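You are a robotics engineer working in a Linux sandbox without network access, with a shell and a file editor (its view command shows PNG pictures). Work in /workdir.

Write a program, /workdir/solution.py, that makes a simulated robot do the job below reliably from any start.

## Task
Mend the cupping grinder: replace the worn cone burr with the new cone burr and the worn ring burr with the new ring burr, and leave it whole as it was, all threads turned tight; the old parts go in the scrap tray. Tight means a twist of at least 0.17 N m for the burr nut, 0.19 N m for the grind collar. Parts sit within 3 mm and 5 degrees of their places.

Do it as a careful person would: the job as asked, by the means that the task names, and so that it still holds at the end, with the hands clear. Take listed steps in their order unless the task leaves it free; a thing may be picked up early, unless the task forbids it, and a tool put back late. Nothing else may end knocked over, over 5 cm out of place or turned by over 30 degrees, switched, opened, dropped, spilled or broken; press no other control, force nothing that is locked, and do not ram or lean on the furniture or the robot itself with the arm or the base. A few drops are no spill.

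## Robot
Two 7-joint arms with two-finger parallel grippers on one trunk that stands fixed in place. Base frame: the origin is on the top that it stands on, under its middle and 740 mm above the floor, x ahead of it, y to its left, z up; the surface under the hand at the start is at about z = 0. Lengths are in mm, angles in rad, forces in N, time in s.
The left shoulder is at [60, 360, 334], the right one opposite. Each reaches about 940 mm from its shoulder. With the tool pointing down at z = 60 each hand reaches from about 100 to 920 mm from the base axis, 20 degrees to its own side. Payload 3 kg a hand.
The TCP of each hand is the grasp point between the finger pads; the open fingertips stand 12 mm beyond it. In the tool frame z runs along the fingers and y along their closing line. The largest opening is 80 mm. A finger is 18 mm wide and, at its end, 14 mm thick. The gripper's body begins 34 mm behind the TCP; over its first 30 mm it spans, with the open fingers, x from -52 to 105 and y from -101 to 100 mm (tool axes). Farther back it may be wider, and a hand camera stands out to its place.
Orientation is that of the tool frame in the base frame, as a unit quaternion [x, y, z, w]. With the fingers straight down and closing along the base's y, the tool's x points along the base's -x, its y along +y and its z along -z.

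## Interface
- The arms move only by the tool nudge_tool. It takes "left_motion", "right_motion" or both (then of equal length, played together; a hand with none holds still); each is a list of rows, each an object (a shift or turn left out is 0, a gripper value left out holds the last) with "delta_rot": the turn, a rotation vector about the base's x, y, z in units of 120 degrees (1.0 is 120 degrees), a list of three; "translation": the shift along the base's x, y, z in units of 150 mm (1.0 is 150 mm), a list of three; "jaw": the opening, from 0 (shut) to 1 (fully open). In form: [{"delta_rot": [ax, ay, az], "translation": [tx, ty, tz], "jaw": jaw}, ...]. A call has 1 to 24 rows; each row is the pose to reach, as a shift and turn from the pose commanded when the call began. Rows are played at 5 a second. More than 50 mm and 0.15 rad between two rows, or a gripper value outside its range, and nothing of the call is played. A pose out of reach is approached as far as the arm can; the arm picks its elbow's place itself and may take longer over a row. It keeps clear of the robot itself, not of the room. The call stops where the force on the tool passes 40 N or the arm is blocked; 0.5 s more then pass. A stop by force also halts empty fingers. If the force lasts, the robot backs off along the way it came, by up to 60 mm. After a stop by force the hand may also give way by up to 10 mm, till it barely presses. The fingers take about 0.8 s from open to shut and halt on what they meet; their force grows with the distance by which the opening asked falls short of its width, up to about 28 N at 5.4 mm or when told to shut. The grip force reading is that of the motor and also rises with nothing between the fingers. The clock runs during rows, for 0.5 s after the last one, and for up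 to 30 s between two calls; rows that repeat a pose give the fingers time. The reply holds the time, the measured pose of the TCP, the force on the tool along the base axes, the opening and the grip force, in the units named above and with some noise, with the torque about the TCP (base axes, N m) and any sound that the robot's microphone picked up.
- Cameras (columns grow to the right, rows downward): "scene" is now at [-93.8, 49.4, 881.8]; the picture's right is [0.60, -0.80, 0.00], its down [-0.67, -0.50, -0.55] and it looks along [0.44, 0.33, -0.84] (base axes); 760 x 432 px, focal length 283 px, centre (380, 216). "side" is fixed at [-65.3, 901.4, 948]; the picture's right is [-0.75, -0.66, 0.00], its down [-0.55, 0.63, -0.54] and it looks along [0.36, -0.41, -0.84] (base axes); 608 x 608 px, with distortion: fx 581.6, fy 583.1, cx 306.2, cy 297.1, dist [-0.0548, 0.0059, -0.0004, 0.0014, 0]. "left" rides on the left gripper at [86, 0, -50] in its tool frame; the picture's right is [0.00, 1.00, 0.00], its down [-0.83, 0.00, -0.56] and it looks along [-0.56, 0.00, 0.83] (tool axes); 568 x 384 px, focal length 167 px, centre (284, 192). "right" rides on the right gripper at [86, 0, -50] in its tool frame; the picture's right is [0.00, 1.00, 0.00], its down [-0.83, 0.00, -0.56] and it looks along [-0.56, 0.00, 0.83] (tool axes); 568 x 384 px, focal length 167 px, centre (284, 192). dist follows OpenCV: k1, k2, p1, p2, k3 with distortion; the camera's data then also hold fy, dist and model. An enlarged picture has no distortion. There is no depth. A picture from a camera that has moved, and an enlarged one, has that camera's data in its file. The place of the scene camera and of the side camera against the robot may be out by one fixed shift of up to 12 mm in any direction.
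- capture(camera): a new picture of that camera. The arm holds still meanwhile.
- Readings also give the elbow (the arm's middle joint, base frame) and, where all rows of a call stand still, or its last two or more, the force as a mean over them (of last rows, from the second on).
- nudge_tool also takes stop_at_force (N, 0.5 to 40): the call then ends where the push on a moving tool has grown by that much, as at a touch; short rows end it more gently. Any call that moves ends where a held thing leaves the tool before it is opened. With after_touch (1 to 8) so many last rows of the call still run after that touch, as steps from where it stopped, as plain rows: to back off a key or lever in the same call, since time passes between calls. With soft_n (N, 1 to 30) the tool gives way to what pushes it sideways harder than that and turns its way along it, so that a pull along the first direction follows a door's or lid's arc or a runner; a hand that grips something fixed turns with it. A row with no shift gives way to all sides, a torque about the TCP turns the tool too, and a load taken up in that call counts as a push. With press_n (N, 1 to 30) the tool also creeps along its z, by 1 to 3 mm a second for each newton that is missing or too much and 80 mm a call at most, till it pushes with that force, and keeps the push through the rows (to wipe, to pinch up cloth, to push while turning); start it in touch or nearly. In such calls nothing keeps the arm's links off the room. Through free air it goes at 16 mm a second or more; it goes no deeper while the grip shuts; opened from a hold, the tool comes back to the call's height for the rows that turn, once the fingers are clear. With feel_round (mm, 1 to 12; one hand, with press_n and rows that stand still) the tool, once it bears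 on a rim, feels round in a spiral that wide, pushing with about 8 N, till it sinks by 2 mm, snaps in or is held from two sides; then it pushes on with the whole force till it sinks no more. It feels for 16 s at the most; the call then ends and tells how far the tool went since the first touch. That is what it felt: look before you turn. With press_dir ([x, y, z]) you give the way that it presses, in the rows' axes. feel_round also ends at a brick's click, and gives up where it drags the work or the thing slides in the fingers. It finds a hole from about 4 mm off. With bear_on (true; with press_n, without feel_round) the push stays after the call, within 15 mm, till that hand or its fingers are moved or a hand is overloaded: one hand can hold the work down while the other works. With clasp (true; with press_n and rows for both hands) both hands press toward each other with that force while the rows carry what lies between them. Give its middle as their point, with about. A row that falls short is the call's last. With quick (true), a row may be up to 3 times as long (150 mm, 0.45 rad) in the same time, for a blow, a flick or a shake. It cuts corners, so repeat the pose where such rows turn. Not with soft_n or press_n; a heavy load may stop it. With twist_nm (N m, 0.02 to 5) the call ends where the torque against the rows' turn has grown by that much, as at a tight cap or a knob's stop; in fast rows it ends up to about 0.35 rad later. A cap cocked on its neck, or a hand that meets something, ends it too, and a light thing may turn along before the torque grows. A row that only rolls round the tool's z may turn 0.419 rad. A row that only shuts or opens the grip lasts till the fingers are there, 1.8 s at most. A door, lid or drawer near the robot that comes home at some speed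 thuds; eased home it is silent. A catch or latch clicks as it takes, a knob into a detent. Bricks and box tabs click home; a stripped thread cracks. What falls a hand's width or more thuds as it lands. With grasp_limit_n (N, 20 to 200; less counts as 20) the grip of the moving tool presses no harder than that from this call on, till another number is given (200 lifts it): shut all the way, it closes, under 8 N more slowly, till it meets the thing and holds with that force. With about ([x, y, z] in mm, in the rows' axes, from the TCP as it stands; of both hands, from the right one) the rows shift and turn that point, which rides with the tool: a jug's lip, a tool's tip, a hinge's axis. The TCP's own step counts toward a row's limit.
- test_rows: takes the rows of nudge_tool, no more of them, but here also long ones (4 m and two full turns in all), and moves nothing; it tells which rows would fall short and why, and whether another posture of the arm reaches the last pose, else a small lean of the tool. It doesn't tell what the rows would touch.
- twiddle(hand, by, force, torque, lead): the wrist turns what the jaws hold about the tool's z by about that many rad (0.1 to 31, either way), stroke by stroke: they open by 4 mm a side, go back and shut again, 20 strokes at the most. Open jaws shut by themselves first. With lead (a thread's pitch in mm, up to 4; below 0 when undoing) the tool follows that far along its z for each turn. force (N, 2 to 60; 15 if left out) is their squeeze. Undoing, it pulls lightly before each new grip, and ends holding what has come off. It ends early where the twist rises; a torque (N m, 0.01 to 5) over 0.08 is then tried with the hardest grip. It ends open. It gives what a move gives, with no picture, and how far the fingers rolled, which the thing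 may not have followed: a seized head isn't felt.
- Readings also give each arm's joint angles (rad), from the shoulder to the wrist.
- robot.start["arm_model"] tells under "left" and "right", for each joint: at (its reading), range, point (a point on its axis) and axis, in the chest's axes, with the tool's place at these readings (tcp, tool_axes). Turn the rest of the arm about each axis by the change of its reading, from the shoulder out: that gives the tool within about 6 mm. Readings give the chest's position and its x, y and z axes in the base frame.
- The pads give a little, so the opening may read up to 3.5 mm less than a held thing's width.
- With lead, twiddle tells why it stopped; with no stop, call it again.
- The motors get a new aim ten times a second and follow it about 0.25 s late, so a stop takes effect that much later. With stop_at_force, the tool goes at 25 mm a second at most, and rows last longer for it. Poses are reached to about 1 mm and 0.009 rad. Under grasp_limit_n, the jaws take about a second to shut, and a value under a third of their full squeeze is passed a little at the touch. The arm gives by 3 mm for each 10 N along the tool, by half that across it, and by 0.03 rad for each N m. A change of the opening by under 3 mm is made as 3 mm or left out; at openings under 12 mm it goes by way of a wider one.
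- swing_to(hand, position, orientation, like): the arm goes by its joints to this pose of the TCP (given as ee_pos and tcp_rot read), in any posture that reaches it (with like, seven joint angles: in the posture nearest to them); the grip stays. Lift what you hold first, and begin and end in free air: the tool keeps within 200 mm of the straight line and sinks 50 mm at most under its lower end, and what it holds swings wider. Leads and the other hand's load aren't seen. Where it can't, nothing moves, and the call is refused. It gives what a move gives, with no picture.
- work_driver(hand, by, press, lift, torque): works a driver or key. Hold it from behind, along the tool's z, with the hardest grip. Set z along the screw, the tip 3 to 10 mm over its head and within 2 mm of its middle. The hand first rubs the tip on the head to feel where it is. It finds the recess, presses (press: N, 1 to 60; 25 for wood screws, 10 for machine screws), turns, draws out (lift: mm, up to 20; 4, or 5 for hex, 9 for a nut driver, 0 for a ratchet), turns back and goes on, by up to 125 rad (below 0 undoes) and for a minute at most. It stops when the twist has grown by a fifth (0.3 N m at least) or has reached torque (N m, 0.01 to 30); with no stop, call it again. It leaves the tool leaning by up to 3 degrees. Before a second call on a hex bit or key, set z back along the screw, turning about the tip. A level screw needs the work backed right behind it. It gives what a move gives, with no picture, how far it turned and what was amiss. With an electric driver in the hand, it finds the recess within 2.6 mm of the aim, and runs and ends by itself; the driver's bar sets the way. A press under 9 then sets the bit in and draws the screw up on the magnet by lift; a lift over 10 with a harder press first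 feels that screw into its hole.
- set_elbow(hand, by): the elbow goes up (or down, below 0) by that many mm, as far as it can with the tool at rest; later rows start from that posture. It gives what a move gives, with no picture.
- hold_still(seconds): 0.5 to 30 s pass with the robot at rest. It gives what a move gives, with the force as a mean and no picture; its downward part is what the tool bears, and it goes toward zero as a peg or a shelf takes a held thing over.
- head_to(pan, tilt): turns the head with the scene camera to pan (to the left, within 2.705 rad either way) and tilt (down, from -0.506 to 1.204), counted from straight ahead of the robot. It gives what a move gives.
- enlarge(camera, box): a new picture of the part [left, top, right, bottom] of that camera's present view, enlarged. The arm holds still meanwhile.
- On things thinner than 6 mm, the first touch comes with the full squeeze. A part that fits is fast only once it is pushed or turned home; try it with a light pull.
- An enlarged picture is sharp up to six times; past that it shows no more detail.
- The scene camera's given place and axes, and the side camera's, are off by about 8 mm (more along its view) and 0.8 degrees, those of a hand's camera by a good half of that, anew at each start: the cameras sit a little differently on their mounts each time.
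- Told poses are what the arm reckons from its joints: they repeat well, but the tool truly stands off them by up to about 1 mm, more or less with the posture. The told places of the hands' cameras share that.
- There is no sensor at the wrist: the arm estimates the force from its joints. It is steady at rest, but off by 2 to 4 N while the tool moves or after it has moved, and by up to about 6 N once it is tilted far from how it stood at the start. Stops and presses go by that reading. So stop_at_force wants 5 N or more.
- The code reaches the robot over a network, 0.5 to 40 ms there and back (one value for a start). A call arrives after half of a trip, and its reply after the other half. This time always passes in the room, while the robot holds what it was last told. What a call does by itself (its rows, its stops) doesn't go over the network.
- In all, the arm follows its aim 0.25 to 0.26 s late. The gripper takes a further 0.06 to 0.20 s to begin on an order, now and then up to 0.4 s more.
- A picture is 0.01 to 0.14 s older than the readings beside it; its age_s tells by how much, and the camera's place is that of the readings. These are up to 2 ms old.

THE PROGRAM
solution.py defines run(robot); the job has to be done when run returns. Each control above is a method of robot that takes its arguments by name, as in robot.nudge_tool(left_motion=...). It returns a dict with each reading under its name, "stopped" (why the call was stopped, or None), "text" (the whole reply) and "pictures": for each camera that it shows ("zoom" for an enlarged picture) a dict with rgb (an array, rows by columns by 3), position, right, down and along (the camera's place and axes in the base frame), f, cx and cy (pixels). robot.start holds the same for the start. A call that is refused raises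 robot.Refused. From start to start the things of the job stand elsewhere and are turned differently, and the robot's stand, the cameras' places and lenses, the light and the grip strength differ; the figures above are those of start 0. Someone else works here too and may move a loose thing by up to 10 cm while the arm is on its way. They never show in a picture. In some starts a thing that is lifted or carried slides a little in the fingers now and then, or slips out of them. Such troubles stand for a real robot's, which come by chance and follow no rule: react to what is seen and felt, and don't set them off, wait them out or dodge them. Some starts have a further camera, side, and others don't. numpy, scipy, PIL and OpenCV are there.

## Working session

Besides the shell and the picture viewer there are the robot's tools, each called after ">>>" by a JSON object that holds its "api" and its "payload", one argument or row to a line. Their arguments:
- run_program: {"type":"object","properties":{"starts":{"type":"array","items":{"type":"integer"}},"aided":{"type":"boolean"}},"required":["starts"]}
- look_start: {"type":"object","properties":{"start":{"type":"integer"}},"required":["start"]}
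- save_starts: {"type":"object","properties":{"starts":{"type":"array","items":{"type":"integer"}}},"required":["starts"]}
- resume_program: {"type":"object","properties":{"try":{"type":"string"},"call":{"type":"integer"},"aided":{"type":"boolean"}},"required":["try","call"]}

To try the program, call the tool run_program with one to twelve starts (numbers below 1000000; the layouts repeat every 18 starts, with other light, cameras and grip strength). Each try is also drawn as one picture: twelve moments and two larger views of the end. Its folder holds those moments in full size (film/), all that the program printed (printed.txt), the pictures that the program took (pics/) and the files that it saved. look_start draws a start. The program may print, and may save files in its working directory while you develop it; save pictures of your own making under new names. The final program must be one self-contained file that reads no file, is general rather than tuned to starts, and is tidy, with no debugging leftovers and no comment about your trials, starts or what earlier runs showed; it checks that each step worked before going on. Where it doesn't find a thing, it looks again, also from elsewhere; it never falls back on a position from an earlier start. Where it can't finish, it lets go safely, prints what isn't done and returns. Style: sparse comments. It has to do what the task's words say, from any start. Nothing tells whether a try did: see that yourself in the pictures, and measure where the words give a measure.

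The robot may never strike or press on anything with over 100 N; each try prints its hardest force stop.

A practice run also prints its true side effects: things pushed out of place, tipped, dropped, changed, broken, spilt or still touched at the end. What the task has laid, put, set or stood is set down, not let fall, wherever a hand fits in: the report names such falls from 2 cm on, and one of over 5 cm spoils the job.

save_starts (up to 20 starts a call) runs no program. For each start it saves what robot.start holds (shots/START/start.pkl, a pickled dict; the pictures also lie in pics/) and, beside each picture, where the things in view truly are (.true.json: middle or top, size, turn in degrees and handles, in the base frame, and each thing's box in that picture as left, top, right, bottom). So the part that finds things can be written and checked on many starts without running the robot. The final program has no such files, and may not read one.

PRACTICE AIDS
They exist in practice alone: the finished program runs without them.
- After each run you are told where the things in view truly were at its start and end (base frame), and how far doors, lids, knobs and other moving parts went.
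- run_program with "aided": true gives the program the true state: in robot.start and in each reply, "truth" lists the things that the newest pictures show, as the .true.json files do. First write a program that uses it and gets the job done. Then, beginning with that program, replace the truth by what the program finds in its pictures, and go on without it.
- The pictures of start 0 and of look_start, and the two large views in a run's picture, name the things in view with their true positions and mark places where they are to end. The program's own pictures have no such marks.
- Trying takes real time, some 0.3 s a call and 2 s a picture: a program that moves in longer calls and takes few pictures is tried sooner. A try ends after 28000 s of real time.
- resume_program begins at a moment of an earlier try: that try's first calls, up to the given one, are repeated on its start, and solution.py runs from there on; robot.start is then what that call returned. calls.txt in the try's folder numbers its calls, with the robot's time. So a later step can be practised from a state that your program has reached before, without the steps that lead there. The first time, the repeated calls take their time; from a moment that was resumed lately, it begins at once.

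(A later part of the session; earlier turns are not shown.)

```bash
cd /workdir; cat src/g_job.py
```

```text
# ---------------------------------------------------------------- holds

YAWS = np.arange(24) * TURN / 24
LEANS = (0, 0.3, -0.3, 0.5, -0.5, 0.65, -0.65, 0.8, -0.8, 1.0, -1.0, 1.2, 1.4)


def gape(width):
    return max(width + 14, 30)


def grasps(part, pose):
    """Ways to take the part, as (position, frame, cost); one that is to be used is best taken along its axis."""
    if pose.askew:
        yaw = np.arctan2(pose.axis[1], pose.axis[0]) + np.array([0, np.pi])
        stances = [*product(yaw, (*LEANS, pose.tilt, -pose.tilt))]
        if pose.axis[2] < 0.3 and not part.wall:
            stances += product(yaw + np.pi / 2, LEANS[:5])
    else:
        stances = product(YAWS, (0,) if pose.on_grinder else LEANS)
    options = []
    for yaw, lean in stances:
        rot = tool_down(yaw, lean)
        point, _, wall = part.hold(pose, rot)
        position = point - max(part.grip + 3 - part.height, 0) * rot[:, 2] - wall * rot[:, 1] + 4 * abs(lean) * UP
        position[2] = max(position[2], part.under(pose)[2] + 1.5 + 12 * np.cos(lean) + 9 * abs(np.sin(lean)))
        bent = abs(lean) if part.worn else angle_between(-rot[:, 2], pose.axis)
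        # To right it the tool has to lean the other way, and it can lean less toward its camera.
        unrighted = 0 if part.worn else max(bent - (0.8 if rot[:, 0] @ pose.axis > 0 else 0.5), 0)
        over_lugs = part.lugs * max(abs(pose.lug @ rot[:, 1]) - 0.55, 0) * (not pose.askew)
        if abs(lean) < 1.5:
            options.append((position, rot, 3 * (bent > 0.1) + 8 * bent + 12 * unrighted + 12 * over_lugs))
    return options


def upright_at(part, held, goal, rot):
    """The tool's pose, near rot, that has the held part upright at goal."""
    rot = swivel(rot @ held.axis, UP) @ rot
    if part.lugs:
        rot = spin(UP, wrap(angle_about(UP, rot @ held.lug, goal.lug), np.pi)) @ rot
    return goal.foot - rot @ held.foot, rot


def placings(part, held, goal):
    """Ways to put the held part at goal; on the table it may be left to tip into one of its rests."""
    if goal.on_grinder:
        return [(*upright_at(part, held, goal, tool_down(yaw)), 0) for yaw in YAWS if angle_between(held.axis, -UP) < 0.15]
    options = []
    for lean in (np.clip(np.arctan2(held.axis[0], -held.axis[2]), -1.0, 1.4), *LEANS):
        tilt = held.moved(tool_down(0.0, lean), 0).tilt
        short, rest = min((abs(tilt - rest), rest) for rest in part.rests)
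        if short < 0.5 * np.arctan2(2 * part.sole, part.height):
            options += [(goal.foot - part.under(held.moved(rot, 0)), rot, 12 * short + 8 * rest * (not part.worn) + abs(lean))
                        for rot in (tool_down(yaw, lean) for yaw in YAWS)]
    return options


def agree(part, pose, other):
    return (norm(pose.foot - other.foot) < 3 and angle_between(pose.axis, other.axis) < 0.09
            and (not part.lugs or pose.tilt > 0.3 or abs(pose.lug @ other.lug) > np.cos(0.14)))


# ---------------------------------------------------------------- the job

class Job:
    def __init__(self, robot):
        self.room = Room(robot)
        self.steps = ([(self.scrap if part.worn else self.remove, part) for part in TAKE_OFF]
                      + [(self.install, part) for part in PUT_ON])

    # ---- finding things

    def find_grinder(self):
        """The grinder's axis, roughly, and the head camera's view of the table."""
        room = self.room
        for pan, tilt in (room.readings["head pan, tilt"], (0.0, 1.0), (0.7, 1.0), (-0.7, 1.0)):
            room.call("head_to", pan=pan, tilt=tilt)
            wide = View(room.call("capture", camera="scene")["pictures"]["scene"])
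            middle = wide.eye + wide.axes[:, 2] * (LID.seat - wide.eye[2]) / wide.axes[2, 2]
            for aside in (0, 300, -300):
                spot = at_height(middle + aside * wide.axes[:, 0] + 60 * unit(at_height(wide.axes[:, 2], 0)), LID.seat)
                view, places = View(room.enlarge("scene", wide, spot, 240)), grid(spot, 300, 100)
                pose = find_part(view, LID, [Pose(place) for place in places[view.shows(places)]], 55, 0.55)
                if pose:
                    return at_height(pose.foot, 0), wide
        raise Trouble("the grinder was not found")

    def calibrate(self, arm, part):
        """Learn how the hand's camera sits, from views of one part from all sides."""
        pose, sightings = self.room.poses[part], []
        for turn, (rise, yaw) in product((0, 1), ((130, 0), (55, 0), (55, 2.1), (130, 2.1), (130, -2.1), (55, -2.1))):
            spot, half = pose.foot + part.face * pose.axis, 50 if len(sightings) < 3 else 20
            try:
                arm.hover(part.hold(pose)[0] + rise * UP, yaw + turn)
            except OutOfReach:
                continue
            view = arm.look(spot, part.size + half)
            seen = find_part(view, part, [pose.shifted(z * UP) for z in range(-16, 17, 4)], half, 0.4)
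            if seen is None:
                continue
            sightings.append((view, seen.foot + part.face * seen.axis))
            mount, place, misses = solve_mount(sightings, spot[2])
            if norm(misses).max() > 1.5:
                del sightings[norm(misses).argmax()]
                continue
            arm.mount, pose = mount, pose.shifted(place - spot)
            if len(sightings) == 6:
                break
        if len(sightings) < 4:
            arm.mount = None
            raise Trouble(f"the {part.name} does not show well enough")
        arm.lens.remount(arm.mount)
        self.room.poses[part] = pose
        if part is LID and pose.on_grinder:
            arm.axis = self.room.axis = at_height(pose.foot, 0)

    def inspect(self, arm, part, pose):
        """The part's pose as the hand's camera sees it near pose, or None."""
        view = arm.look(part.middle(pose), part.size + 18)
        rests = [] if pose.on_grinder else part.resting(part.under(pose), part.rests)
        seen = find_part(view, part, [pose, *rests], 18, 0.4 if pose.on_grinder else part.plain)
        if seen and part.lugs and seen.tilt < 0.3:
            seen = find_lugs(view, seen, pose.lug)
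        return seen and self.room.settled(part, seen)

    def confirm(self, part, pose):
        """The part's pose if it also shows there from another side, or None."""
        seen = self.room.oversee(part.under(pose)[None]) and self.inspect(self.room.active, part, pose)
        return seen if seen and norm(part.middle(seen) - part.middle(pose)) < 14 else None

    def pick_out(self, view, part, cells, tilts):
        """The part's pose if it is on one of the cells; what looks like it is checked enlarged."""
        rough = is_rough(view, cells, 22)
        poses = [pose for cell, shows in zip(cells, rough) for pose in part.resting(cell, tilts if shows else (0,))]
        for _ in range(3):
            found = find_part(view, part, poses, 18, 0.3)
            seen = found and self.inspect(self.room.active, part, found)
            if seen or not found:
                return seen
            poses = [pose for pose in poses if norm(part.middle(pose) - part.middle(found)) > 35]
        return None

    def search(self, parts, centre, upright=False):
        """Look over the table, from ever new places, till the parts and the tray are known."""
        room = self.room
        for part in parts:
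            room.poses.pop(part, None)
        for radius, leaning in ((470, ()), (470, ()), (750, (0.35, 0.7))):
            for view, cells in room.sweep(centre, radius):
                room.tray = room.tray or find_tray(view, cells.mean(0), 330)
                found = {part: self.pick_out(view, part, cells, (0,) if upright and not leaning else part.rests + leaning)
                         for part in parts if part not in room.poses}
                for part, pose in found.items():
                    pose = pose and self.confirm(part, pose)
                    if pose:
                        room.poses[part] = pose
                if room.tray and all(part in room.poses for part in parts):
                    return
        raise Trouble("not found: " + (", ".join(part.name for part in parts if part not in room.poses) or "scrap tray"))

    def search_grinder(self, part, need):
        """Tells whether the part is seen on the grinder, in its seat or cocked."""
        room, arm = self.room, self.room.active
        room.poses.pop(part, None)
        heights = np.arange(part.seat - 6, part.entry + 4, 5)
        poses = [pose for z in heights for pose in part.resting(at_height(room.axis, z), (0, 0.25, 0.5, 0.8, 1.2, 1.57))]
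        earlier = []
        for yaw in (0, 1.6, 3.1, -1.6):
            with suppress(OutOfReach):
                arm.hover(at_height(room.axis, part.entry + part.grip + 50), yaw)
                seen = find_part(arm.look(at_height(room.axis, part.entry), part.size + 35), part, poses, 24, need)
                if seen and seen.on_grinder:
                    if any(norm(part.middle(seen) - part.middle(pose)) < 8 for pose in earlier):
                        room.poses[part] = seen
                        return True
                    earlier.append(seen)
        return False

    def find_again(self, part, last):
        if last[2] < 100 or norm((last - self.room.axis)[:2]) > 70 or not self.search_grinder(part, 0.45):
            try:
                self.search([part], last)
            except Trouble:
                if not self.search_grinder(part, 0.35):
                    raise

    def locate(self, arm, part, pose):
        """See where the part is that should be at pose; tells whether it showed from where the hand was."""
        self.room.poses[part] = pose
        first = seen = self.inspect(arm, part, pose)
        if seen is None:
            arm.failed.append((arm.position + HOVER * arm.rot[:, 2], arm.rot))
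            with suppress(OutOfReach):
                others = [each for each in grasps(part, pose) if each[1][:, 0] @ arm.rot[:, 0] < 0.6]
                arm.travel(others, HOVER + 20, None, pose.on_grinder, part)
                seen = self.inspect(arm, part, pose)
        if seen:
            self.room.poses[part] = seen
        else:
            self.find_again(part, pose.foot)
        return first is not None

    def tray_stays(self, arm):
        """Tells whether the tray is where it was; if not, finds it and what was in it again."""
        room, before = self.room, self.room.tray
        inside = [part for part, pose in room.poses.items() if room.in_tray(part.under(pose))]
        room.tray = find_tray(arm.look(before.foot, 200), before.foot, 220)
        if room.tray is None:
            self.search([], before.foot)
        stays = norm(room.tray.foot - before.foot) < 8 and abs(room.tray.lug @ before.lug) > np.cos(0.1)
        if inside and not stays:
            self.search(inside, room.tray.foot)
        return stays

    def survey(self):
        room = self.room
        for arm in room.arms:
            arm.park()
        rough_axis, overview = self.find_grinder()
        room.axis = rough_axis
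        room.poses = {part: room.seat(part) for part in TAKE_OFF}
        for arm in sorted(room.arms, key=lambda each: -self.effort(each, LID, room.seat(LID))):
            with suppress(Trouble):
                self.calibrate(arm, LID)
            room.poses = {part: room.seat(part) for part in TAKE_OFF}
        if all(arm.axis is None for arm in room.arms):
            raise Trouble("the grinder cannot be seen from near")
        with suppress(OutOfReach):
            room.active.hover(at_height(room.axis, 385), 0)
        room.leaflet = find_leaflet(room.active.look(room.axis, np.inf), room.axis)
        room.note_clutter(overview.moved(np.eye(3), room.axis - rough_axis))
        self.search([NEW_CONE, NEW_RING], room.axis, upright=True)

    # ---- taking

    def effort(self, arm, part, pose, options=None):
        """How awkward the best of the options, or of the grasps, is for the arm; infinite if it has none."""
        options = grasps(part, pose) if options is None else options
        ranked = arm.postures(options, self.room.obstacles(arm, pose.on_grinder, part), part.width + 8, HOVER, 1)
        return ranked[0][0] if ranked else np.inf

    def serves(self, arm, part, goal, held=None):
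        """The arm's effort to put the part at goal, held as given or else straight."""
        held = held or Pose(np.array([0, part.wall, part.grip]), -UP)
        return np.inf if goal.on_grinder and arm.axis is None else self.effort(arm, part, goal, placings(part, held, goal))

    def sight(self, part, goal):
        """Bring a hand over the part till it shows where it was last seen. Gives arm, position and frame."""
        room = self.room

        def cost(arm):
            onward = min(self.serves(arm, part, goal), 12) if goal else 0
            return self.effort(arm, part, room.poses[part]) + onward + (arm is not room.active)

        for _ in range(8):
            arm = min(room.arms, key=cost)
            if arm.mount is None:
                self.calibrate(arm, part)
            pose = room.poses[part]
            position, rot, _ = arm.travel(grasps(part, pose), HOVER, gape(part.hold(pose)[1]), pose.on_grinder, part)
            if self.locate(arm, part, pose) and agree(part, pose, room.poses[part]):
                return arm, position + room.poses[part].foot - pose.foot, rot
        raise Trouble(f"the {part.name} cannot be seen well")

    def grasp(self, part, goal):
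        """Shut a hand on the part. Gives the arm."""
        for _ in range(4):
            arm, position, rot = self.sight(part, goal)
            pose = self.room.poses[part]
            width = part.hold(pose, rot)[1]
            arm.stay(opening=gape(width))
            if self.room.on_thread(part, pose):
                arm.roll(-arm.roll_left(-1))
                rot = tool_down(yaw_of(arm.rot))
            with suppress(OutOfReach):
                arm.reach(position - 22 * rot[:, 2], rot)
                arm.feel(position, 4)
                if norm(arm.position - position) < 2.5:
                    arm.stay(opening=0)
                    if arm.grips(width):
                        return arm
                    arm.stay(opening=gape(width))
            arm.failed.append((position, rot))
            arm.move(position - HOVER * rot[:, 2] - arm.target[0])
        raise Trouble(f"the {part.name} cannot be gripped")

    def take(self, part, goal):
        """Grip the part, undo it if it is screwed on, and lift it clear. Gives the arm."""
        room = self.room
        arm = self.grasp(part, goal)
        pose = room.poses[part]
        if part is WORN_RING and room.slots is None:
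            room.slots = pose.lug
        point, _, wall = part.hold(pose, arm.rot)
        held = pose.moved(arm.rot.T, -arm.rot.T @ arm.position)
        held.foot[1] += wall - (point - arm.position) @ arm.rot[:, 1]
        if room.on_thread(part, pose):
            self.unscrew(arm, part, pose.foot)
        arm.part, arm.held, arm.width = part, held, arm.opening
        del room.poses[part]
        arm.move((part.entry + 25 - arm.carried.foot[2] if pose.on_grinder else HOVER) * UP, step=12)
        self.check_hold(arm)
        return arm

    def unscrew(self, arm, part, foot):
        """Turn the gripped part, stroke by stroke, till it follows a light pull."""
        while foot[2] < part.seat + (part.turns + 5) * part.pitch:
            angle = arm.roll_left(1)
            arm.roll(angle, part.pitch)
            foot = foot + part.pitch * angle / TURN * UP
            if not arm.move(4 * UP, step=2, settle=2) and arm.position[2] > arm.target[0][2] - 1.5:
                return
            arm.move((foot[2] + part.grip - arm.target[0][2]) * UP)
            self.regrip(arm, part, foot, -arm.roll_left(-1))
        raise Trouble(f"the {part.name} does not come off")

    @staticmethod
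    def regrip(arm, part, foot, angle):
        """Let go, wind the wrist by that angle, and grip the part again round its middle."""
        if arm.opening < part.width + 7:
            arm.stay(opening=gape(part.width))
        if angle:
            arm.roll(angle)
        arm.reach(foot + part.grip * UP, tool_down(yaw_of(arm.rot)))
        arm.stay(opening=0)
        if not arm.grips(part.width):
            raise Trouble(f"the {part.name} is not between the fingers")

    @staticmethod
    def check_hold(arm):
        """See that the part is still held, and how it sits in the fingers."""
        part, pose = arm.part, arm.carried
        if not arm.grips(arm.width):
            raise Trouble(f"the {part.name} has slipped")
        pose = find_held(arm.look(part.middle(pose), part.size + 10), part, pose) or pose
        arm.held = pose.moved(arm.rot.T, -arm.rot.T @ arm.position)

    # ---- putting

    def bring(self, arm, goal, rise):
        """Carry the held part to rise over goal, and anew if it has swung in the fingers on the way."""
        for _ in range(3):
            before = arm.held
            arm.travel(placings(arm.part, before, goal), rise, arm.width + 7, goal.on_grinder)
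            self.check_hold(arm)
            if angle_between(before.axis, arm.held.axis) < 0.08:
                return

    def set_down(self, arm, place):
        """Lower the part that was brought over place and let go; tells whether it came to bear at that height."""
        part, rot = arm.part, arm.target[1]
        position = place - part.under(arm.held.moved(rot, 0))
        bears = False
        with suppress(OutOfReach):
            arm.reach(position + 25 * UP, rot)
            arm.feel(position + 4 * UP, 4)
            bears = arm.position[2] < position[2] + 6 and arm.feel(position - 8 * UP) and arm.position[2] < position[2] + 4.5
        if bears:
            pose = arm.carried
            arm.let_go()
            self.locate(arm, part, pose)
        else:
            arm.failed.append((position, rot))
            arm.move(position + HOVER * UP - arm.target[0])
        return bears

    def lay_aside(self, arm, takers):
        """Set the held part down where the takers can get it."""
        shunned = []
        for tries in range(16):
            spot = Pose(self.room.free_spot(arm.part, takers, shunned))
            with suppress(OutOfReach):
                if all(self.serves(each, arm.part, spot) < 2.5 + tries / 2 for each in takers):
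                    self.bring(arm, spot, HOVER)
                    if self.set_down(arm, spot.foot):
                        return
            shunned.append(spot.foot)
        raise Trouble(f"there is no room for the {arm.part.name}")

    def insert(self, arm, seat):
        """Lower the held part onto the grinder till it bears in its seat or on its thread."""
        part = arm.part
        entry, leeway = part.entry - part.seat, 3.5 + (part.turns + 1) * part.pitch
        self.bring(arm, seat, entry + 25)
        if part.pitch:
            arm.roll(arm.roll_left(1))
        for turn in (0, 0.1, -0.1, 0.2, -0.2):
            position, rot = upright_at(part, arm.held, Pose(seat.foot, UP, spin(UP, turn) @ seat.lug), arm.target[1])
            arm.reach(position + (entry + 5) * UP, rot)
            arm.feel(position - 3 * UP)
            if arm.position[2] > position[2] + leeway:
                arm.stay(press_n=8, feel_round=3)
            if arm.position[2] < position[2] + leeway:
                return
            arm.move((position[2] + entry + 20 - arm.target[0][2]) * UP, step=12)
            self.check_hold(arm)
        raise Trouble(f"the {part.name} does not go on")

    def screw_on(self, arm, part, foot):
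        """Run the part down its thread to just short of its seat at foot, then tighten it."""
        ahead = (part.turns - 0.3) * TURN
        while ahead > 0.1:
            angle = min(ahead, arm.roll_left(-1))
            arm.roll(-angle, part.pitch, about=foot)
            ahead -= angle
            self.regrip(arm, part, foot + part.pitch * (ahead / TURN + 0.5) * UP, arm.roll_left(1))
        if not (self.tighten_nut if part is NUT else self.tighten_collar)(arm, foot):
            raise Trouble(f"the {part.name} does not get tight")

    def tighten_nut(self, arm, foot):
        """Turn on till, three times running, the nut is so fast that its corners force the turning fingers apart."""
        proofs = 0
        for _ in range(11):
            openings = [arm.opening]
            for _ in range(8):
                arm.roll(-0.13)
                openings.append(arm.opening)
            proofs = proofs + 1 if min(np.ptp(openings[:5]), np.ptp(openings[4:])) > 0.25 else 0
            if proofs == 3:
                return True
            arm.roll(-2.5, NUT.pitch, 0.3)
            self.regrip(arm, NUT, foot, arm.roll_left(1))
        return False

    def tighten_collar(self, arm, foot):
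        """Turn on till, twice running, the collar bears a lasting twist, told by what goes of it when the fingers open."""
        proofs = twist = 0
        for _ in range(55):
            stopped = arm.roll(-0.15 if twist > 0.15 else -0.5, COLLAR.pitch, 0.1)
            loaded = arm.twist
            arm.stay(opening=gape(COLLAR.width))
            twist = np.inf if stopped else loaded - arm.twist
            proofs = proofs + 1 if twist > 0.26 else 0
            if proofs == 2:
                return True
            self.regrip(arm, COLLAR, foot, arm.roll_left(1) if arm.roll_left(-1) < 0.5 else 0)
        return False

    # ---- the steps

    def fetch(self, part, goal):
        """Get the part into a hand that can put it at goal, setting it down on the way if need be."""
        for _ in range(6):
            arm = self.take(part, goal)
            if self.serves(arm, part, goal, arm.held) < np.inf:
                return arm
            self.lay_aside(arm, [arm] if self.serves(arm, part, goal) < np.inf else self.room.arms)
        raise Trouble(f"no hand gets a good hold of the {part.name}")

    def remove(self, part):
        if self.room.poses[part].on_grinder:
            arm = self.take(part, None)
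            self.lay_aside(arm, [arm])

    def tray_spot(self, part, arms):
        """The free place in the tray that one of the arms reaches best."""
        tray, free = self.room.tray, np.maximum(TRAY_SIZE / 2 - part.radius - 18, 0)
        spots = [tray.foot + tray.frame @ [*(free * way), TRAY_FLOOR] for way in product((1, -1), (0, 1, -1))]

        def cost(spot):
            crowded = max(part.size + 8 - distances(spot + 10 * UP, self.room.things()), 0)
            return 3 * crowded + min(20, *(self.serves(arm, part, Pose(spot)) for arm in arms))

        return Pose(min(spots, key=cost))

    def scrap(self, part):
        room = self.room
        if not room.in_tray(part.under(room.poses[part])):
            arm = self.fetch(part, self.tray_spot(part, room.arms))
            for _ in range(5):
                spot = self.tray_spot(part, [arm])
                self.bring(arm, spot, HOVER)
                over = arm.position
                if not self.tray_stays(arm):
                    continue
                if norm(arm.position - over) > 2:
                    self.bring(arm, spot, HOVER)
                if self.set_down(arm, spot.foot):
                    self.tray_stays(room.active)
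                    break
        if part not in room.poses or not room.in_tray(part.under(room.poses[part])):
            raise Trouble(f"the {part.name} is not in the scrap tray")

    def install(self, part):
        room = self.room
        arm = self.fetch(part, room.seat(part))
        seat = room.seat(part).shifted(arm.axis - room.axis)
        self.insert(arm, seat)
        if part.pitch:
            arm.part, room.poses[part] = None, seat
            self.screw_on(arm, part, seat.foot)
        arm.let_go()
        self.locate(arm, part, seat)
        if not agree(part, room.poses[part], seat):
            raise Trouble(f"the {part.name} is not in its place")

    def free_hands(self):
        """Set down what is still held, or else open the hand and draw it back."""
        arm = next((each for each in self.room.arms if each.part), self.room.active)
        if arm and arm.part and arm.grips(arm.width):
            arm.move(HOVER * UP, step=12)
            self.lay_aside(arm, [arm])
        elif arm:
            arm.let_go()

    def recover(self, part):
        room = self.room
        last = next((arm.carried for arm in room.arms if arm.part), room.poses.get(part, room.seat(part))).foot
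        held = any(arm.part and arm.grips(arm.width) for arm in room.arms)
        self.free_hands()
        if not held:
            self.find_again(part, last)

    def persist(self, step, part):
        for _ in range(6):
            with suppress(Trouble):
                return step(part)
            self.recover(part)
        return step(part)

    def work(self):
        self.survey()
        while self.steps:
            self.persist(*self.steps[0])
            del self.steps[0]


def run(robot):
    job = Job(robot)
    try:
        job.work()
    except Exception as error:
        print(f"Stopped because {error}. Not done:", ", ".join(f"{step.__name__} the {part.name}" for step, part in job.steps))
        with suppress(Trouble):
            job.free_hands()
    for arm in sorted(job.room.arms, key=lambda each: each is not job.room.active):
        with suppress(Trouble):
            if arm.part:
                arm.feel(at_height(arm.position, 0), 15)
                arm.let_go()
            arm.park()
```

```bash
cd /workdir; cat src/e_arm.py src/f_room.py
```

```text
# ---------------------------------------------------------------- arms

HOVER = 50.0


class Arm:
    def __init__(self, room, name):
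        self.room, self.name = room, name
        self.chain = Chain(room.readings["arm_model"][name], np.array(room.readings["chest position"]))
        self.base = at_height(self.chain.shoulder, 0)
        self.stand = [column(self.base, 75, 270), column(self.base, 88, 70), solid(self.base + [-77, 0, 8], (77, 97, 8)),
                      solid(self.base + [-70, 0, 70], (75, 72, 70), ball=10)]
        fold = 0.3 if name == "right" else 0.0
        self.parked = np.array([2.0 * np.sign(self.base[1]) * self.chain.mirror, -0.25 - fold, 0, 1.95 + fold, 0, 1.44, -0.8])
        self.lens = View(room.readings["pictures"][name]).moved(self.rot.T, -self.rot.T @ self.position)
        self.target = self.position, self.rot       # the pose last commanded
        self.mount = self.axis = None               # how its camera sits, and where it has the grinder's axis
        self.part = self.held = self.width = None   # what the hand holds, its pose in the tool frame and the opening
        self.failed = []                            # poses that were of no use

    def read(self, key):
        return np.array(self.room.readings[f"{self.name}_{key}"], float)

    position = property(lambda self: self.read("ee_pos"))
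    rot = property(lambda self: Rotation.from_quat(self.read("tcp_rot")).as_matrix())
    joints = property(lambda self: self.read("joint angles"))
    opening = property(lambda self: float(self.read("opening")))
    twist = property(lambda self: self.read("torque")[2])
    camera = property(lambda self: self.lens.moved(self.rot, self.position))
    carried = property(lambda self: self.held.moved(self.rot, self.position))

    def look(self, point, radius):
        picture = self.room.enlarge(self.name, self.camera, point, radius)
        return View(picture, self.mount, (self.position, self.rot, self.opening), self.lens.ground)

    def grips(self, width):
        return -2.2 - width / 30 < self.opening - width < 7

    def act(self, control, goal, **arguments):
        """Run a control that takes the tool to goal; tells whether it was stopped."""
        reply = self.room.call(control, **arguments)
        stopped = reply["stopped"] or ""
        astray = stopped or "out of reach" in reply["text"] or "press_n" in arguments
        self.target = (self.position, self.rot) if astray else goal
        if "left the tool" in stopped:
            self.width = np.inf
            raise Trouble(f"something slipped from the {self.name} hand")
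        return bool(stopped)

    # ---- short moves

    def play(self, steps, opening=None, **options):
        """Play (shift, turn) steps; tells whether the call was stopped."""
        rows = [{"translation": list(shift / 150), "delta_rot": list(turn * 3 / TURN)} for shift, turn in steps]
        if opening is not None:
            rows = [{**row, "jaw": min(opening / 80, 1.0)} for row in rows]
        (position, rot), (shift, turn) = self.target, steps[-1]
        goal = position + shift, Rotation.from_rotvec(turn).as_matrix() @ rot
        return self.act("nudge_tool", goal, **{f"{self.name}_motion": rows}, **options)

    def move(self, shift, turn=np.zeros(3), step=30, settle=0, **options):
        count = int(np.clip(np.ceil(max(norm(shift) / step, norm(turn) / 0.12)), 1, 24 - settle))
        shares = np.minimum(np.arange(1, count + settle + 1) / count, 1)
        return self.play([(share * shift, share * turn) for share in shares], **options)

    def stay(self, **options):
        self.move(np.zeros(3), settle=1, **options)

    def roll(self, angle, pitch=0.0, step=0.41, about=None):
        """Turn about the upright through about, rising as a thread of that pitch does."""
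        lever = np.zeros(3) if about is None else self.target[0] - about
        angles = np.linspace(0, angle, int(np.clip(np.ceil(abs(angle) / step), 1, 24)) + 1)[1:]
        return self.play([(spin(UP, a) @ lever - lever + UP * pitch * a / TURN, a * UP) for a in angles])

    def roll_left(self, way):
        """How far the wrist can still roll; way is 1 for anticlockwise, -1 for clockwise."""
        q = self.joints
        rising = way * self.chain.forward(q)[1][6, 0, 2] > 0
        return (self.chain.high[6] - q[6] if rising else q[6] - self.chain.low[6]) - 0.3

    def reach(self, position, rot):
        """Go straight to the pose, and once more if the move ends beside it."""
        for _ in range(2):
            if self.move(position - self.target[0], turn_of(rot @ self.target[1].T)):
                raise Trouble(f"the {self.name} hand met something")
            miss = norm(position - self.position) + 50 * norm(turn_of(rot @ self.rot.T))
            if miss < 2:
                return
            self.target = self.position, self.rot
        if miss > 4:
            raise OutOfReach(f"the {self.name} hand fell short")
        self.target = position, rot

    def feel(self, position, step=2.0):
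        """Go to position or till something is touched; tells whether it was."""
        return self.move(position - self.target[0], step=step, stop_at_force=7)

    def let_go(self):
        self.stay(opening=max(self.opening + 9, 21))
        self.part = None
        self.move(-HOVER * self.rot[:, 2], step=15)

    # ---- long moves

    def load(self, opening):
        """Balls that cover the fingers and what they hold, in the tool frame."""
        balls = [(0, side * (opening / 2 + out), z, radius)
                 for side in (1, -1) for out, z, radius in ((6, 0, 10), (14, -20, 14))]
        if self.part:
            balls.append((*self.part.middle(self.held), self.part.size))
        return np.array(balls, float)

    def links(self, q, margin=0.0):
        centres, radii = self.chain.balls(q)
        return [solid(centre, ball=radius + margin) for centre, radius in zip(centres[0], radii)]

    def clearance(self, q, solids, extra):
        """The gap round each ball of the arm, for each posture."""
        centres, radii = self.chain.balls(q, extra)
        gap = distances(centres, solids)
        gap[:, :BODY] = np.minimum(gap[:, :BODY], centres[:, :BODY, 2])
        gap[:, NEAR:] = np.minimum(gap[:, NEAR:], distances(centres[:, NEAR:], self.stand))
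        own = norm(centres[:, LINKS:, None] - centres[:, None, :NEAR]) - radii[:NEAR]
        gap[:, LINKS:] = np.minimum(gap[:, LINKS:], own.min(-1))
        return gap - radii

    def postures(self, options, solids, opening, rise, count):
        """For (position, frame, cost) options: so many of (cost, posture drawn back by rise, option), best first."""
        ranked, fingers = [], self.load(opening)[:4]
        options = [(position, rot, cost + sum(3 for place, frame in self.failed if norm(place - position) < 30
                                              and norm(turn_of(frame @ rot.T)) < 0.28)) for position, rot, cost in options]
        for option in sorted(options, key=lambda each: each[2]):
            position, rot, cost = option
            if len(ranked) >= count and cost + 0.5 > ranked[count - 1][0]:
                break
            q = self.chain.inverse(position, rot)
            cost = cost + self.chain.strain(q) + 0.15 * norm(q - self.joints)
            if not (cost < (ranked[count - 1][0] if len(ranked) >= count else np.inf)).any():
                continue
            q, cost = q[np.argsort(cost)[:40]], np.sort(cost)[:40]
            gap = self.clearance(q, solids, fingers)
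            cost = cost + (np.maximum(1 - gap / 25, 0) ** 3).sum(1) * 2 + np.where(gap.min(1) > 1, 0, np.inf)
            for index in np.argsort(cost)[:min(3, np.isfinite(cost).sum())]:
                above = self.chain.nearest(position - rise * rot[:, 2], rot, q[index])
                if (above is not None and norm(above - q[index]) < 0.8
                        and self.clearance(np.linspace(q[index], above, 4), solids, fingers).min() > 1):
                    ranked.append((cost[index] + self.chain.strain(above[None])[0] / 2, above, option))
                    ranked.sort(key=lambda entry: entry[0])
                    break
        return ranked[:count]

    def waypoints(self, ends):
        """Postures above the two ends of a move and between them."""
        _, _, places, rots = self.chain.forward(ends)
        nodes = [self.chain.nearest(at_height(place, z), rot, q) for q, place, rot in zip(ends, places, rots)
                 for z in (place[2] + 50, place[2] + 120, 330, 430) if z > place[2]]
        between = np.linspace(*ends, 4)
        for q, place, rot in zip(between, *self.chain.forward(between)[2:]):
            out = unit(at_height(place - self.base, 0))
            nodes += [self.chain.nearest(self.base + far * out + z * UP, tool_down(yaw_of(rot)), q)
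                      for far, z in ((340, 400), (450, 400), (400, 520))]
            nodes += [q - lift * np.eye(7)[1] for lift in (0.25, 0.5)]
        return [q for q in nodes if q is not None]

    def route(self, goal, solids, gap, scatter):
        """Postures that lead to goal and keep that gap, or None; scatter adds so many chance ones to choose from."""
        ends, extra = np.array([self.joints, goal]), self.load(self.opening)
        need = np.minimum(self.clearance(ends, solids, extra).min(0) - 2, gap)
        lowest = np.minimum(self.chain.balls(ends, extra)[0][..., 2].min(0) - 5, 110 + gap)

        def free(q):
            return ((self.clearance(q, solids, extra) > need) & (self.chain.balls(q, extra)[0][..., 2] > lowest)).all(1)

        chance = np.linspace(*ends, scatter) + self.room.rng.normal(0, 0.35, (scatter, 7))
        nodes = np.array([*ends, *(q for q in [*self.waypoints(ends), *chance] if self.chain.margin(q) > 0.025)])
        nodes = nodes[free(nodes)]
        lengths = norm(nodes[:, None] - nodes) + 0.6 + np.maximum(self.chain.forward(nodes)[3][:, 2, 2] + 1, 0) * 20
        passed = set()
        while True:
            total, before = dijkstra(lengths, indices=0, return_predecessors=True)
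            if np.isinf(total[1]):
                return None
            path = [1]
            while path[0]:
                path.insert(0, before[path[0]])
            for a, b in set(zip(path, path[1:])) - passed:
                q = np.linspace(nodes[a], nodes[b], int(abs(nodes[a] - nodes[b]).max() / 0.03) + 5)
                if not free(q).all():
                    lengths[a, b] = lengths[b, a] = 0
                    break
                passed.add((a, b))
            else:
                return nodes[path[1:]]

    def swing(self, goal, splits=2):
        """Go by the joints, in pieces that keep the tool near a straight line; what is refused goes by rows."""
        start = self.joints
        _, _, places, rots = self.chain.forward(np.linspace(start, goal, 21))
        if (norm(places - np.linspace(places[0], places[-1], 21)).max() < 130
                and places[:, 2].min() > places[[0, -1], 2].min() - 30):
            try:
                stopped = self.act("swing_to", (places[-1], rots[-1]), hand=self.name, position=list(places[-1]),
                                   orientation=list(Rotation.from_matrix(rots[-1]).as_quat()), like=list(goal))
            except OutOfReach:
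                splits -= 1
            else:
                if stopped:
                    raise Trouble(f"the {self.name} arm met something")
                return
        if splits >= 0:
            self.swing((start + goal) / 2, splits)
            self.swing(goal, splits)
        else:
            self.glide(places, rots)

    def glide(self, places, rots):
        """Take the tool through the poses, leaving out what can be."""
        rows = max(norm(np.diff(places, axis=0)).max() / 40, norm(turn_of(rots[1:] @ rots[:-1].transpose(0, 2, 1))).max() / 0.12)
        picked = sorted(range(len(places) - 1, 0, -int(np.clip(1 / rows, 1, 10))))
        if self.play([(places[k] - places[0], turn_of(rots[k] @ rots[0].T)) for k in picked]):
            raise Trouble(f"the {self.name} hand met something")
        if norm(self.position - places[-1]) > 15:
            raise OutOfReach(f"the {self.name} hand fell short")

    def follow(self, goal):
        for gap, scatter in ((20, 0), (10, 20), (4, 60)):
            path = self.route(goal, self.room.obstacles(self), gap, scatter)
            if path is not None:
                for q in path:
                    self.swing(q)
                return
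        raise OutOfReach(f"the {self.name} arm has no way there")

    def travel(self, options, rise=0.0, opening=None, at_grinder=False, apart=None):
        """Go to rise short of the best of the options, with the other arm out of the way, and give that option."""
        opening = self.opening if opening is None else opening
        for _, q, option in self.postures(options, self.room.obstacles(self, at_grinder, apart), opening, rise, 4):
            self.room.use(self)
            with suppress(OutOfReach):
                self.follow(q)
                return option
            self.failed.append(option[:2])
        raise OutOfReach(f"the {self.name} arm cannot get there")

    def hover(self, position, yaw):
        """Go to position with the tool about upright and about at that yaw."""
        self.travel([(position, tool_down(yaw + aside, lean), abs(aside) + 9 * abs(lean))
                     for aside in (0, 0.4, -0.4) for lean in (0, 0.35, -0.35)])

    def park(self):
        if abs(self.joints - self.parked).max() > 0.05:
            self.follow(self.parked)
# ---------------------------------------------------------------- the room

BENCH = 390, 460    # from the grinder to the wall or the near edge, and to the left end
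SIDE_WALL = solid((0, -1060, 1000), (2000, 200, 1000))
MAST = [column((0, 0), 53, 70), solid((0, 0, 85), (74, 27, 21)), solid((-90, 0, 890), ball=120),
        solid((-50, 0, 490), (0, 0, 390), spin(heading(np.pi / 2), -0.115), disc=35)]


class Room:
    """The robot with its latest readings, and what is known of the things round it."""

    def __init__(self, robot):
        self.robot, self.readings = robot, dict(robot.start)
        self.arms = [Arm(self, name) for name in ("left", "right")]
        self.active = None
        self.rng = np.random.default_rng(0)
        self.axis = self.leaflet = self.tray = self.slots = None
        self.poses = {}     # of the parts that stand somewhere
        self.clutter = None

    def call(self, control, **arguments):
        try:
            reply = getattr(self.robot, control)(**arguments)
        except self.robot.Refused as refusal:
            raise OutOfReach(f"{control} was refused: {refusal}") from refusal
        self.readings.update(reply)
        return reply

    def enlarge(self, name, camera, point, radius):
        half = np.clip(radius * camera.scale(point) / camera.size[1], 1 / 12, 0.5) * camera.size
        middle = np.clip(camera.project(point) + 0.5, half, camera.size - half)
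        box = np.clip([middle - half, middle + half], 0, camera.size)
        return self.call("enlarge", camera=name, box=box.ravel().tolist())["pictures"]["zoom"]

    def other(self, arm):
        return next(each for each in self.arms if each is not arm)

    def use(self, arm):
        if self.active not in (None, arm):
            self.active.park()
        self.active = arm

    def seat(self, part):
        return Pose(at_height(self.axis, part.seat), UP, heading(0.0) if self.slots is None else self.slots)

    def in_tray(self, place):
        return bool(self.tray) and (abs((place - self.tray.foot) @ self.tray.frame) < [*TRAY_SIZE / 2, 10]).all()

    def settled(self, part, pose):
        """The seen pose without the small errors in tilt and height that its support rules out."""
        if pose.tilt < 0.07:
            pose = Pose(pose.foot + part.face * (pose.axis - UP), UP, pose.lug)
        under = part.under(pose)
        floor = part.seat if pose.on_grinder else TRAY_FLOOR * self.in_tray(under)
        if abs(under[2] - floor) > 3.5 or pose.on_grinder and pose.askew:
            return pose
        if pose.on_grinder and self.slots is not None:
            pose = Pose(pose.foot, pose.axis, self.slots)
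        return part.set_on(pose, at_height(under, floor))

    def on_thread(self, part, pose):
        return part.pitch and pose.on_grinder and not pose.askew and norm(pose.foot - self.seat(part).foot) < 20

    def things(self, at_grinder=False, apart=None):
        """Solids for all that stands on the table, but for what the hand is to work at."""
        if self.axis is None:
            return [solid((660, 0, 150), (450, 1000, 150))]
        solids = [solid(self.axis, (0, 0, 102), disc=37, ball=14), solid(self.axis, (72, 58, 10)),
                  solid(self.axis + [-65, 0, 65], (25, 16, 35))]
        if not at_grinder:
            solids.append(column(self.axis, 25, 163))
        for part, pose in self.poses.items():
            if part is not apart and not (at_grinder and pose.on_grinder):
                solids.append(solid(part.middle(pose), (0, 0, part.height / 2), pose.frame, part.radius))
        if self.tray:
            middle, frame = self.tray.foot, self.tray.frame
            for wall in np.array([(1, 0), (-1, 0), (0, 1), (0, -1)]):
                solids.append(solid(middle + frame @ [*(wall * (TRAY_SIZE / 2 - 2)), TRAY_RIM / 2],
                                    [*np.where(wall, 2, TRAY_SIZE / 2), TRAY_RIM / 2], frame))
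        front, back = self.leaflet or (self.axis + [85, 0, 0], heading(0.0))
        frame = Pose(front, UP, back).frame @ spin(heading(np.pi / 2), LEAFLET_LEAN)
        solids.append(solid(front + frame @ [90, 0, LEAFLET_HEIGHT / 2],
                            (90, LEAFLET_WIDTH / (2 if self.leaflet else 1), LEAFLET_HEIGHT / 2), frame))
        return solids + [solid(self.axis + [BENCH[0] + 180, 0, 1000], (200, 2000, 1000))]

    def obstacles(self, arm, at_grinder=False, apart=None):
        """Solids for all that the arm may hit; the other arm counts as parked if it is the one at work."""
        other = self.other(arm)
        links = other.links(other.parked if other is self.active else other.joints, 24)
        return [SIDE_WALL, *MAST, *other.stand, column(other.base, 107, 270, 80), *links, *self.things(at_grinder, apart)]

    def furniture(self):
        return [*MAST, *self.arms[0].stand, *self.arms[1].stand, *self.things()]

    def cells(self, centre, radius, step):
        """Free points of the table round centre, nearest first."""
        cells = grid(at_height(centre, 0), radius, step).reshape(-1, 3)
        cells = cells[np.argsort(norm(cells - centre))]
        free = distances(cells + 12 * UP, self.furniture()) > 2
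        ahead, left, _ = (cells - self.axis).T
        return cells[free & (norm((cells - centre)[:, :2]) < radius) & (abs(ahead) < BENCH[0]) & (left < BENCH[1])]

    def in_sight(self, camera, cells, solids):
        """Which cells the camera sees from not too far aside, with nothing in between."""
        good = camera.shows(cells, 15) & (angle_between(unit(camera.eye - cells), UP) < 0.8)
        rays = cells[good, None] + np.linspace(0.08, 1, 20)[:, None] * (camera.eye - cells[good])[:, None]
        good[good] = distances(rays, solids).min(1, initial=np.inf) > 6
        return good

    def oversee(self, cells):
        """Take a hand to another place, where its camera sees the first of the cells and many others."""
        eye = self.active.camera.eye
        for arm in (self.active, self.other(self.active)):
            options, solids = [], self.obstacles(arm) + arm.stand
            for yaw, ahead in product(np.arange(8) * TURN / 8 + self.rng.uniform(0, TURN), (-70, 40, 160)):
                position, rot = at_height(cells[0] - ahead * heading(yaw), 360), tool_down(yaw)
                camera = arm.lens.moved(rot, position)
                seen = self.in_sight(camera, cells[:150], solids)
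                if seen[0] and norm(camera.eye - eye) > 100:
                    options.append((position, rot, -4 * seen.mean()))
            with suppress(OutOfReach):
                arm.travel(options)
                return True
        return False

    def sweep(self, centre, radius):
        """Views that together show the table round centre, each with the points of it that it shows."""
        def seen_now():
            arm = self.active
            return self.in_sight(arm.camera, cells, self.obstacles(arm) + arm.stand + arm.links(arm.joints)[:LINKS])

        cells = self.cells(centre, radius, 30)
        while len(cells):
            seen = seen_now() if self.active.position[2] > 300 else np.zeros(len(cells), bool)
            if not seen[0] and seen.sum() < 12:
                self.oversee(cells)
                seen = seen_now()
                hidden = ~seen & (norm(cells - cells[0]) < 50)
                cells, seen = cells[~hidden], seen[~hidden]
            if seen.any():
                near = seen & (norm(cells - cells[seen][0]) < 230)
                spot = cells[near].mean(0)
                view = self.active.look(spot, 170)
                done = seen & view.shows(cells, 35)
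                done[np.flatnonzero(seen)[norm(cells[seen] - spot).argmin()]] = True
                yield view, cells[done]
                cells = cells[~done]

    def note_clutter(self, view):
        """Keep the points of the table that the view, taken with the arms parked, does not show to be bare."""
        cells = self.cells(self.axis, 520, 10)
        solids = self.things() + [each for arm in self.arms for each in arm.stand + arm.links(arm.parked)]
        self.clutter = KDTree(cells[~self.in_sight(view, cells, solids) | is_rough(view, cells, 7)])

    def free_spot(self, part, arms, shun):
        """A bare place for the part that the arms reach well."""
        spots = self.cells(self.axis, 400, 20)
        solids = self.furniture() + [column(place, 30, 30) for place in shun]
        if self.tray:
            solids.append(column(self.tray.foot, 45, 20))
        gap = np.min([distances(spots + z * UP, solids) for z in (8, 60)] + [self.clutter.query(spots)[0] + 15], 0) - part.radius
        cost = (np.maximum(95 - gap, 0) / 30) ** 2 + np.maximum(35 - gap, 0) + norm(spots - self.axis) / 150
        for arm in self.arms:
            away = norm(spots - arm.base)
            cost += (np.maximum(abs(away - 520) - 170 if arm in arms else 270 - away, 0) / 20) ** 2
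        return spots[np.argmin(cost + np.maximum(140 - spots[:, 0], 0) + np.maximum(spots[:, 0] - self.axis[0] - 190, 0))]
```

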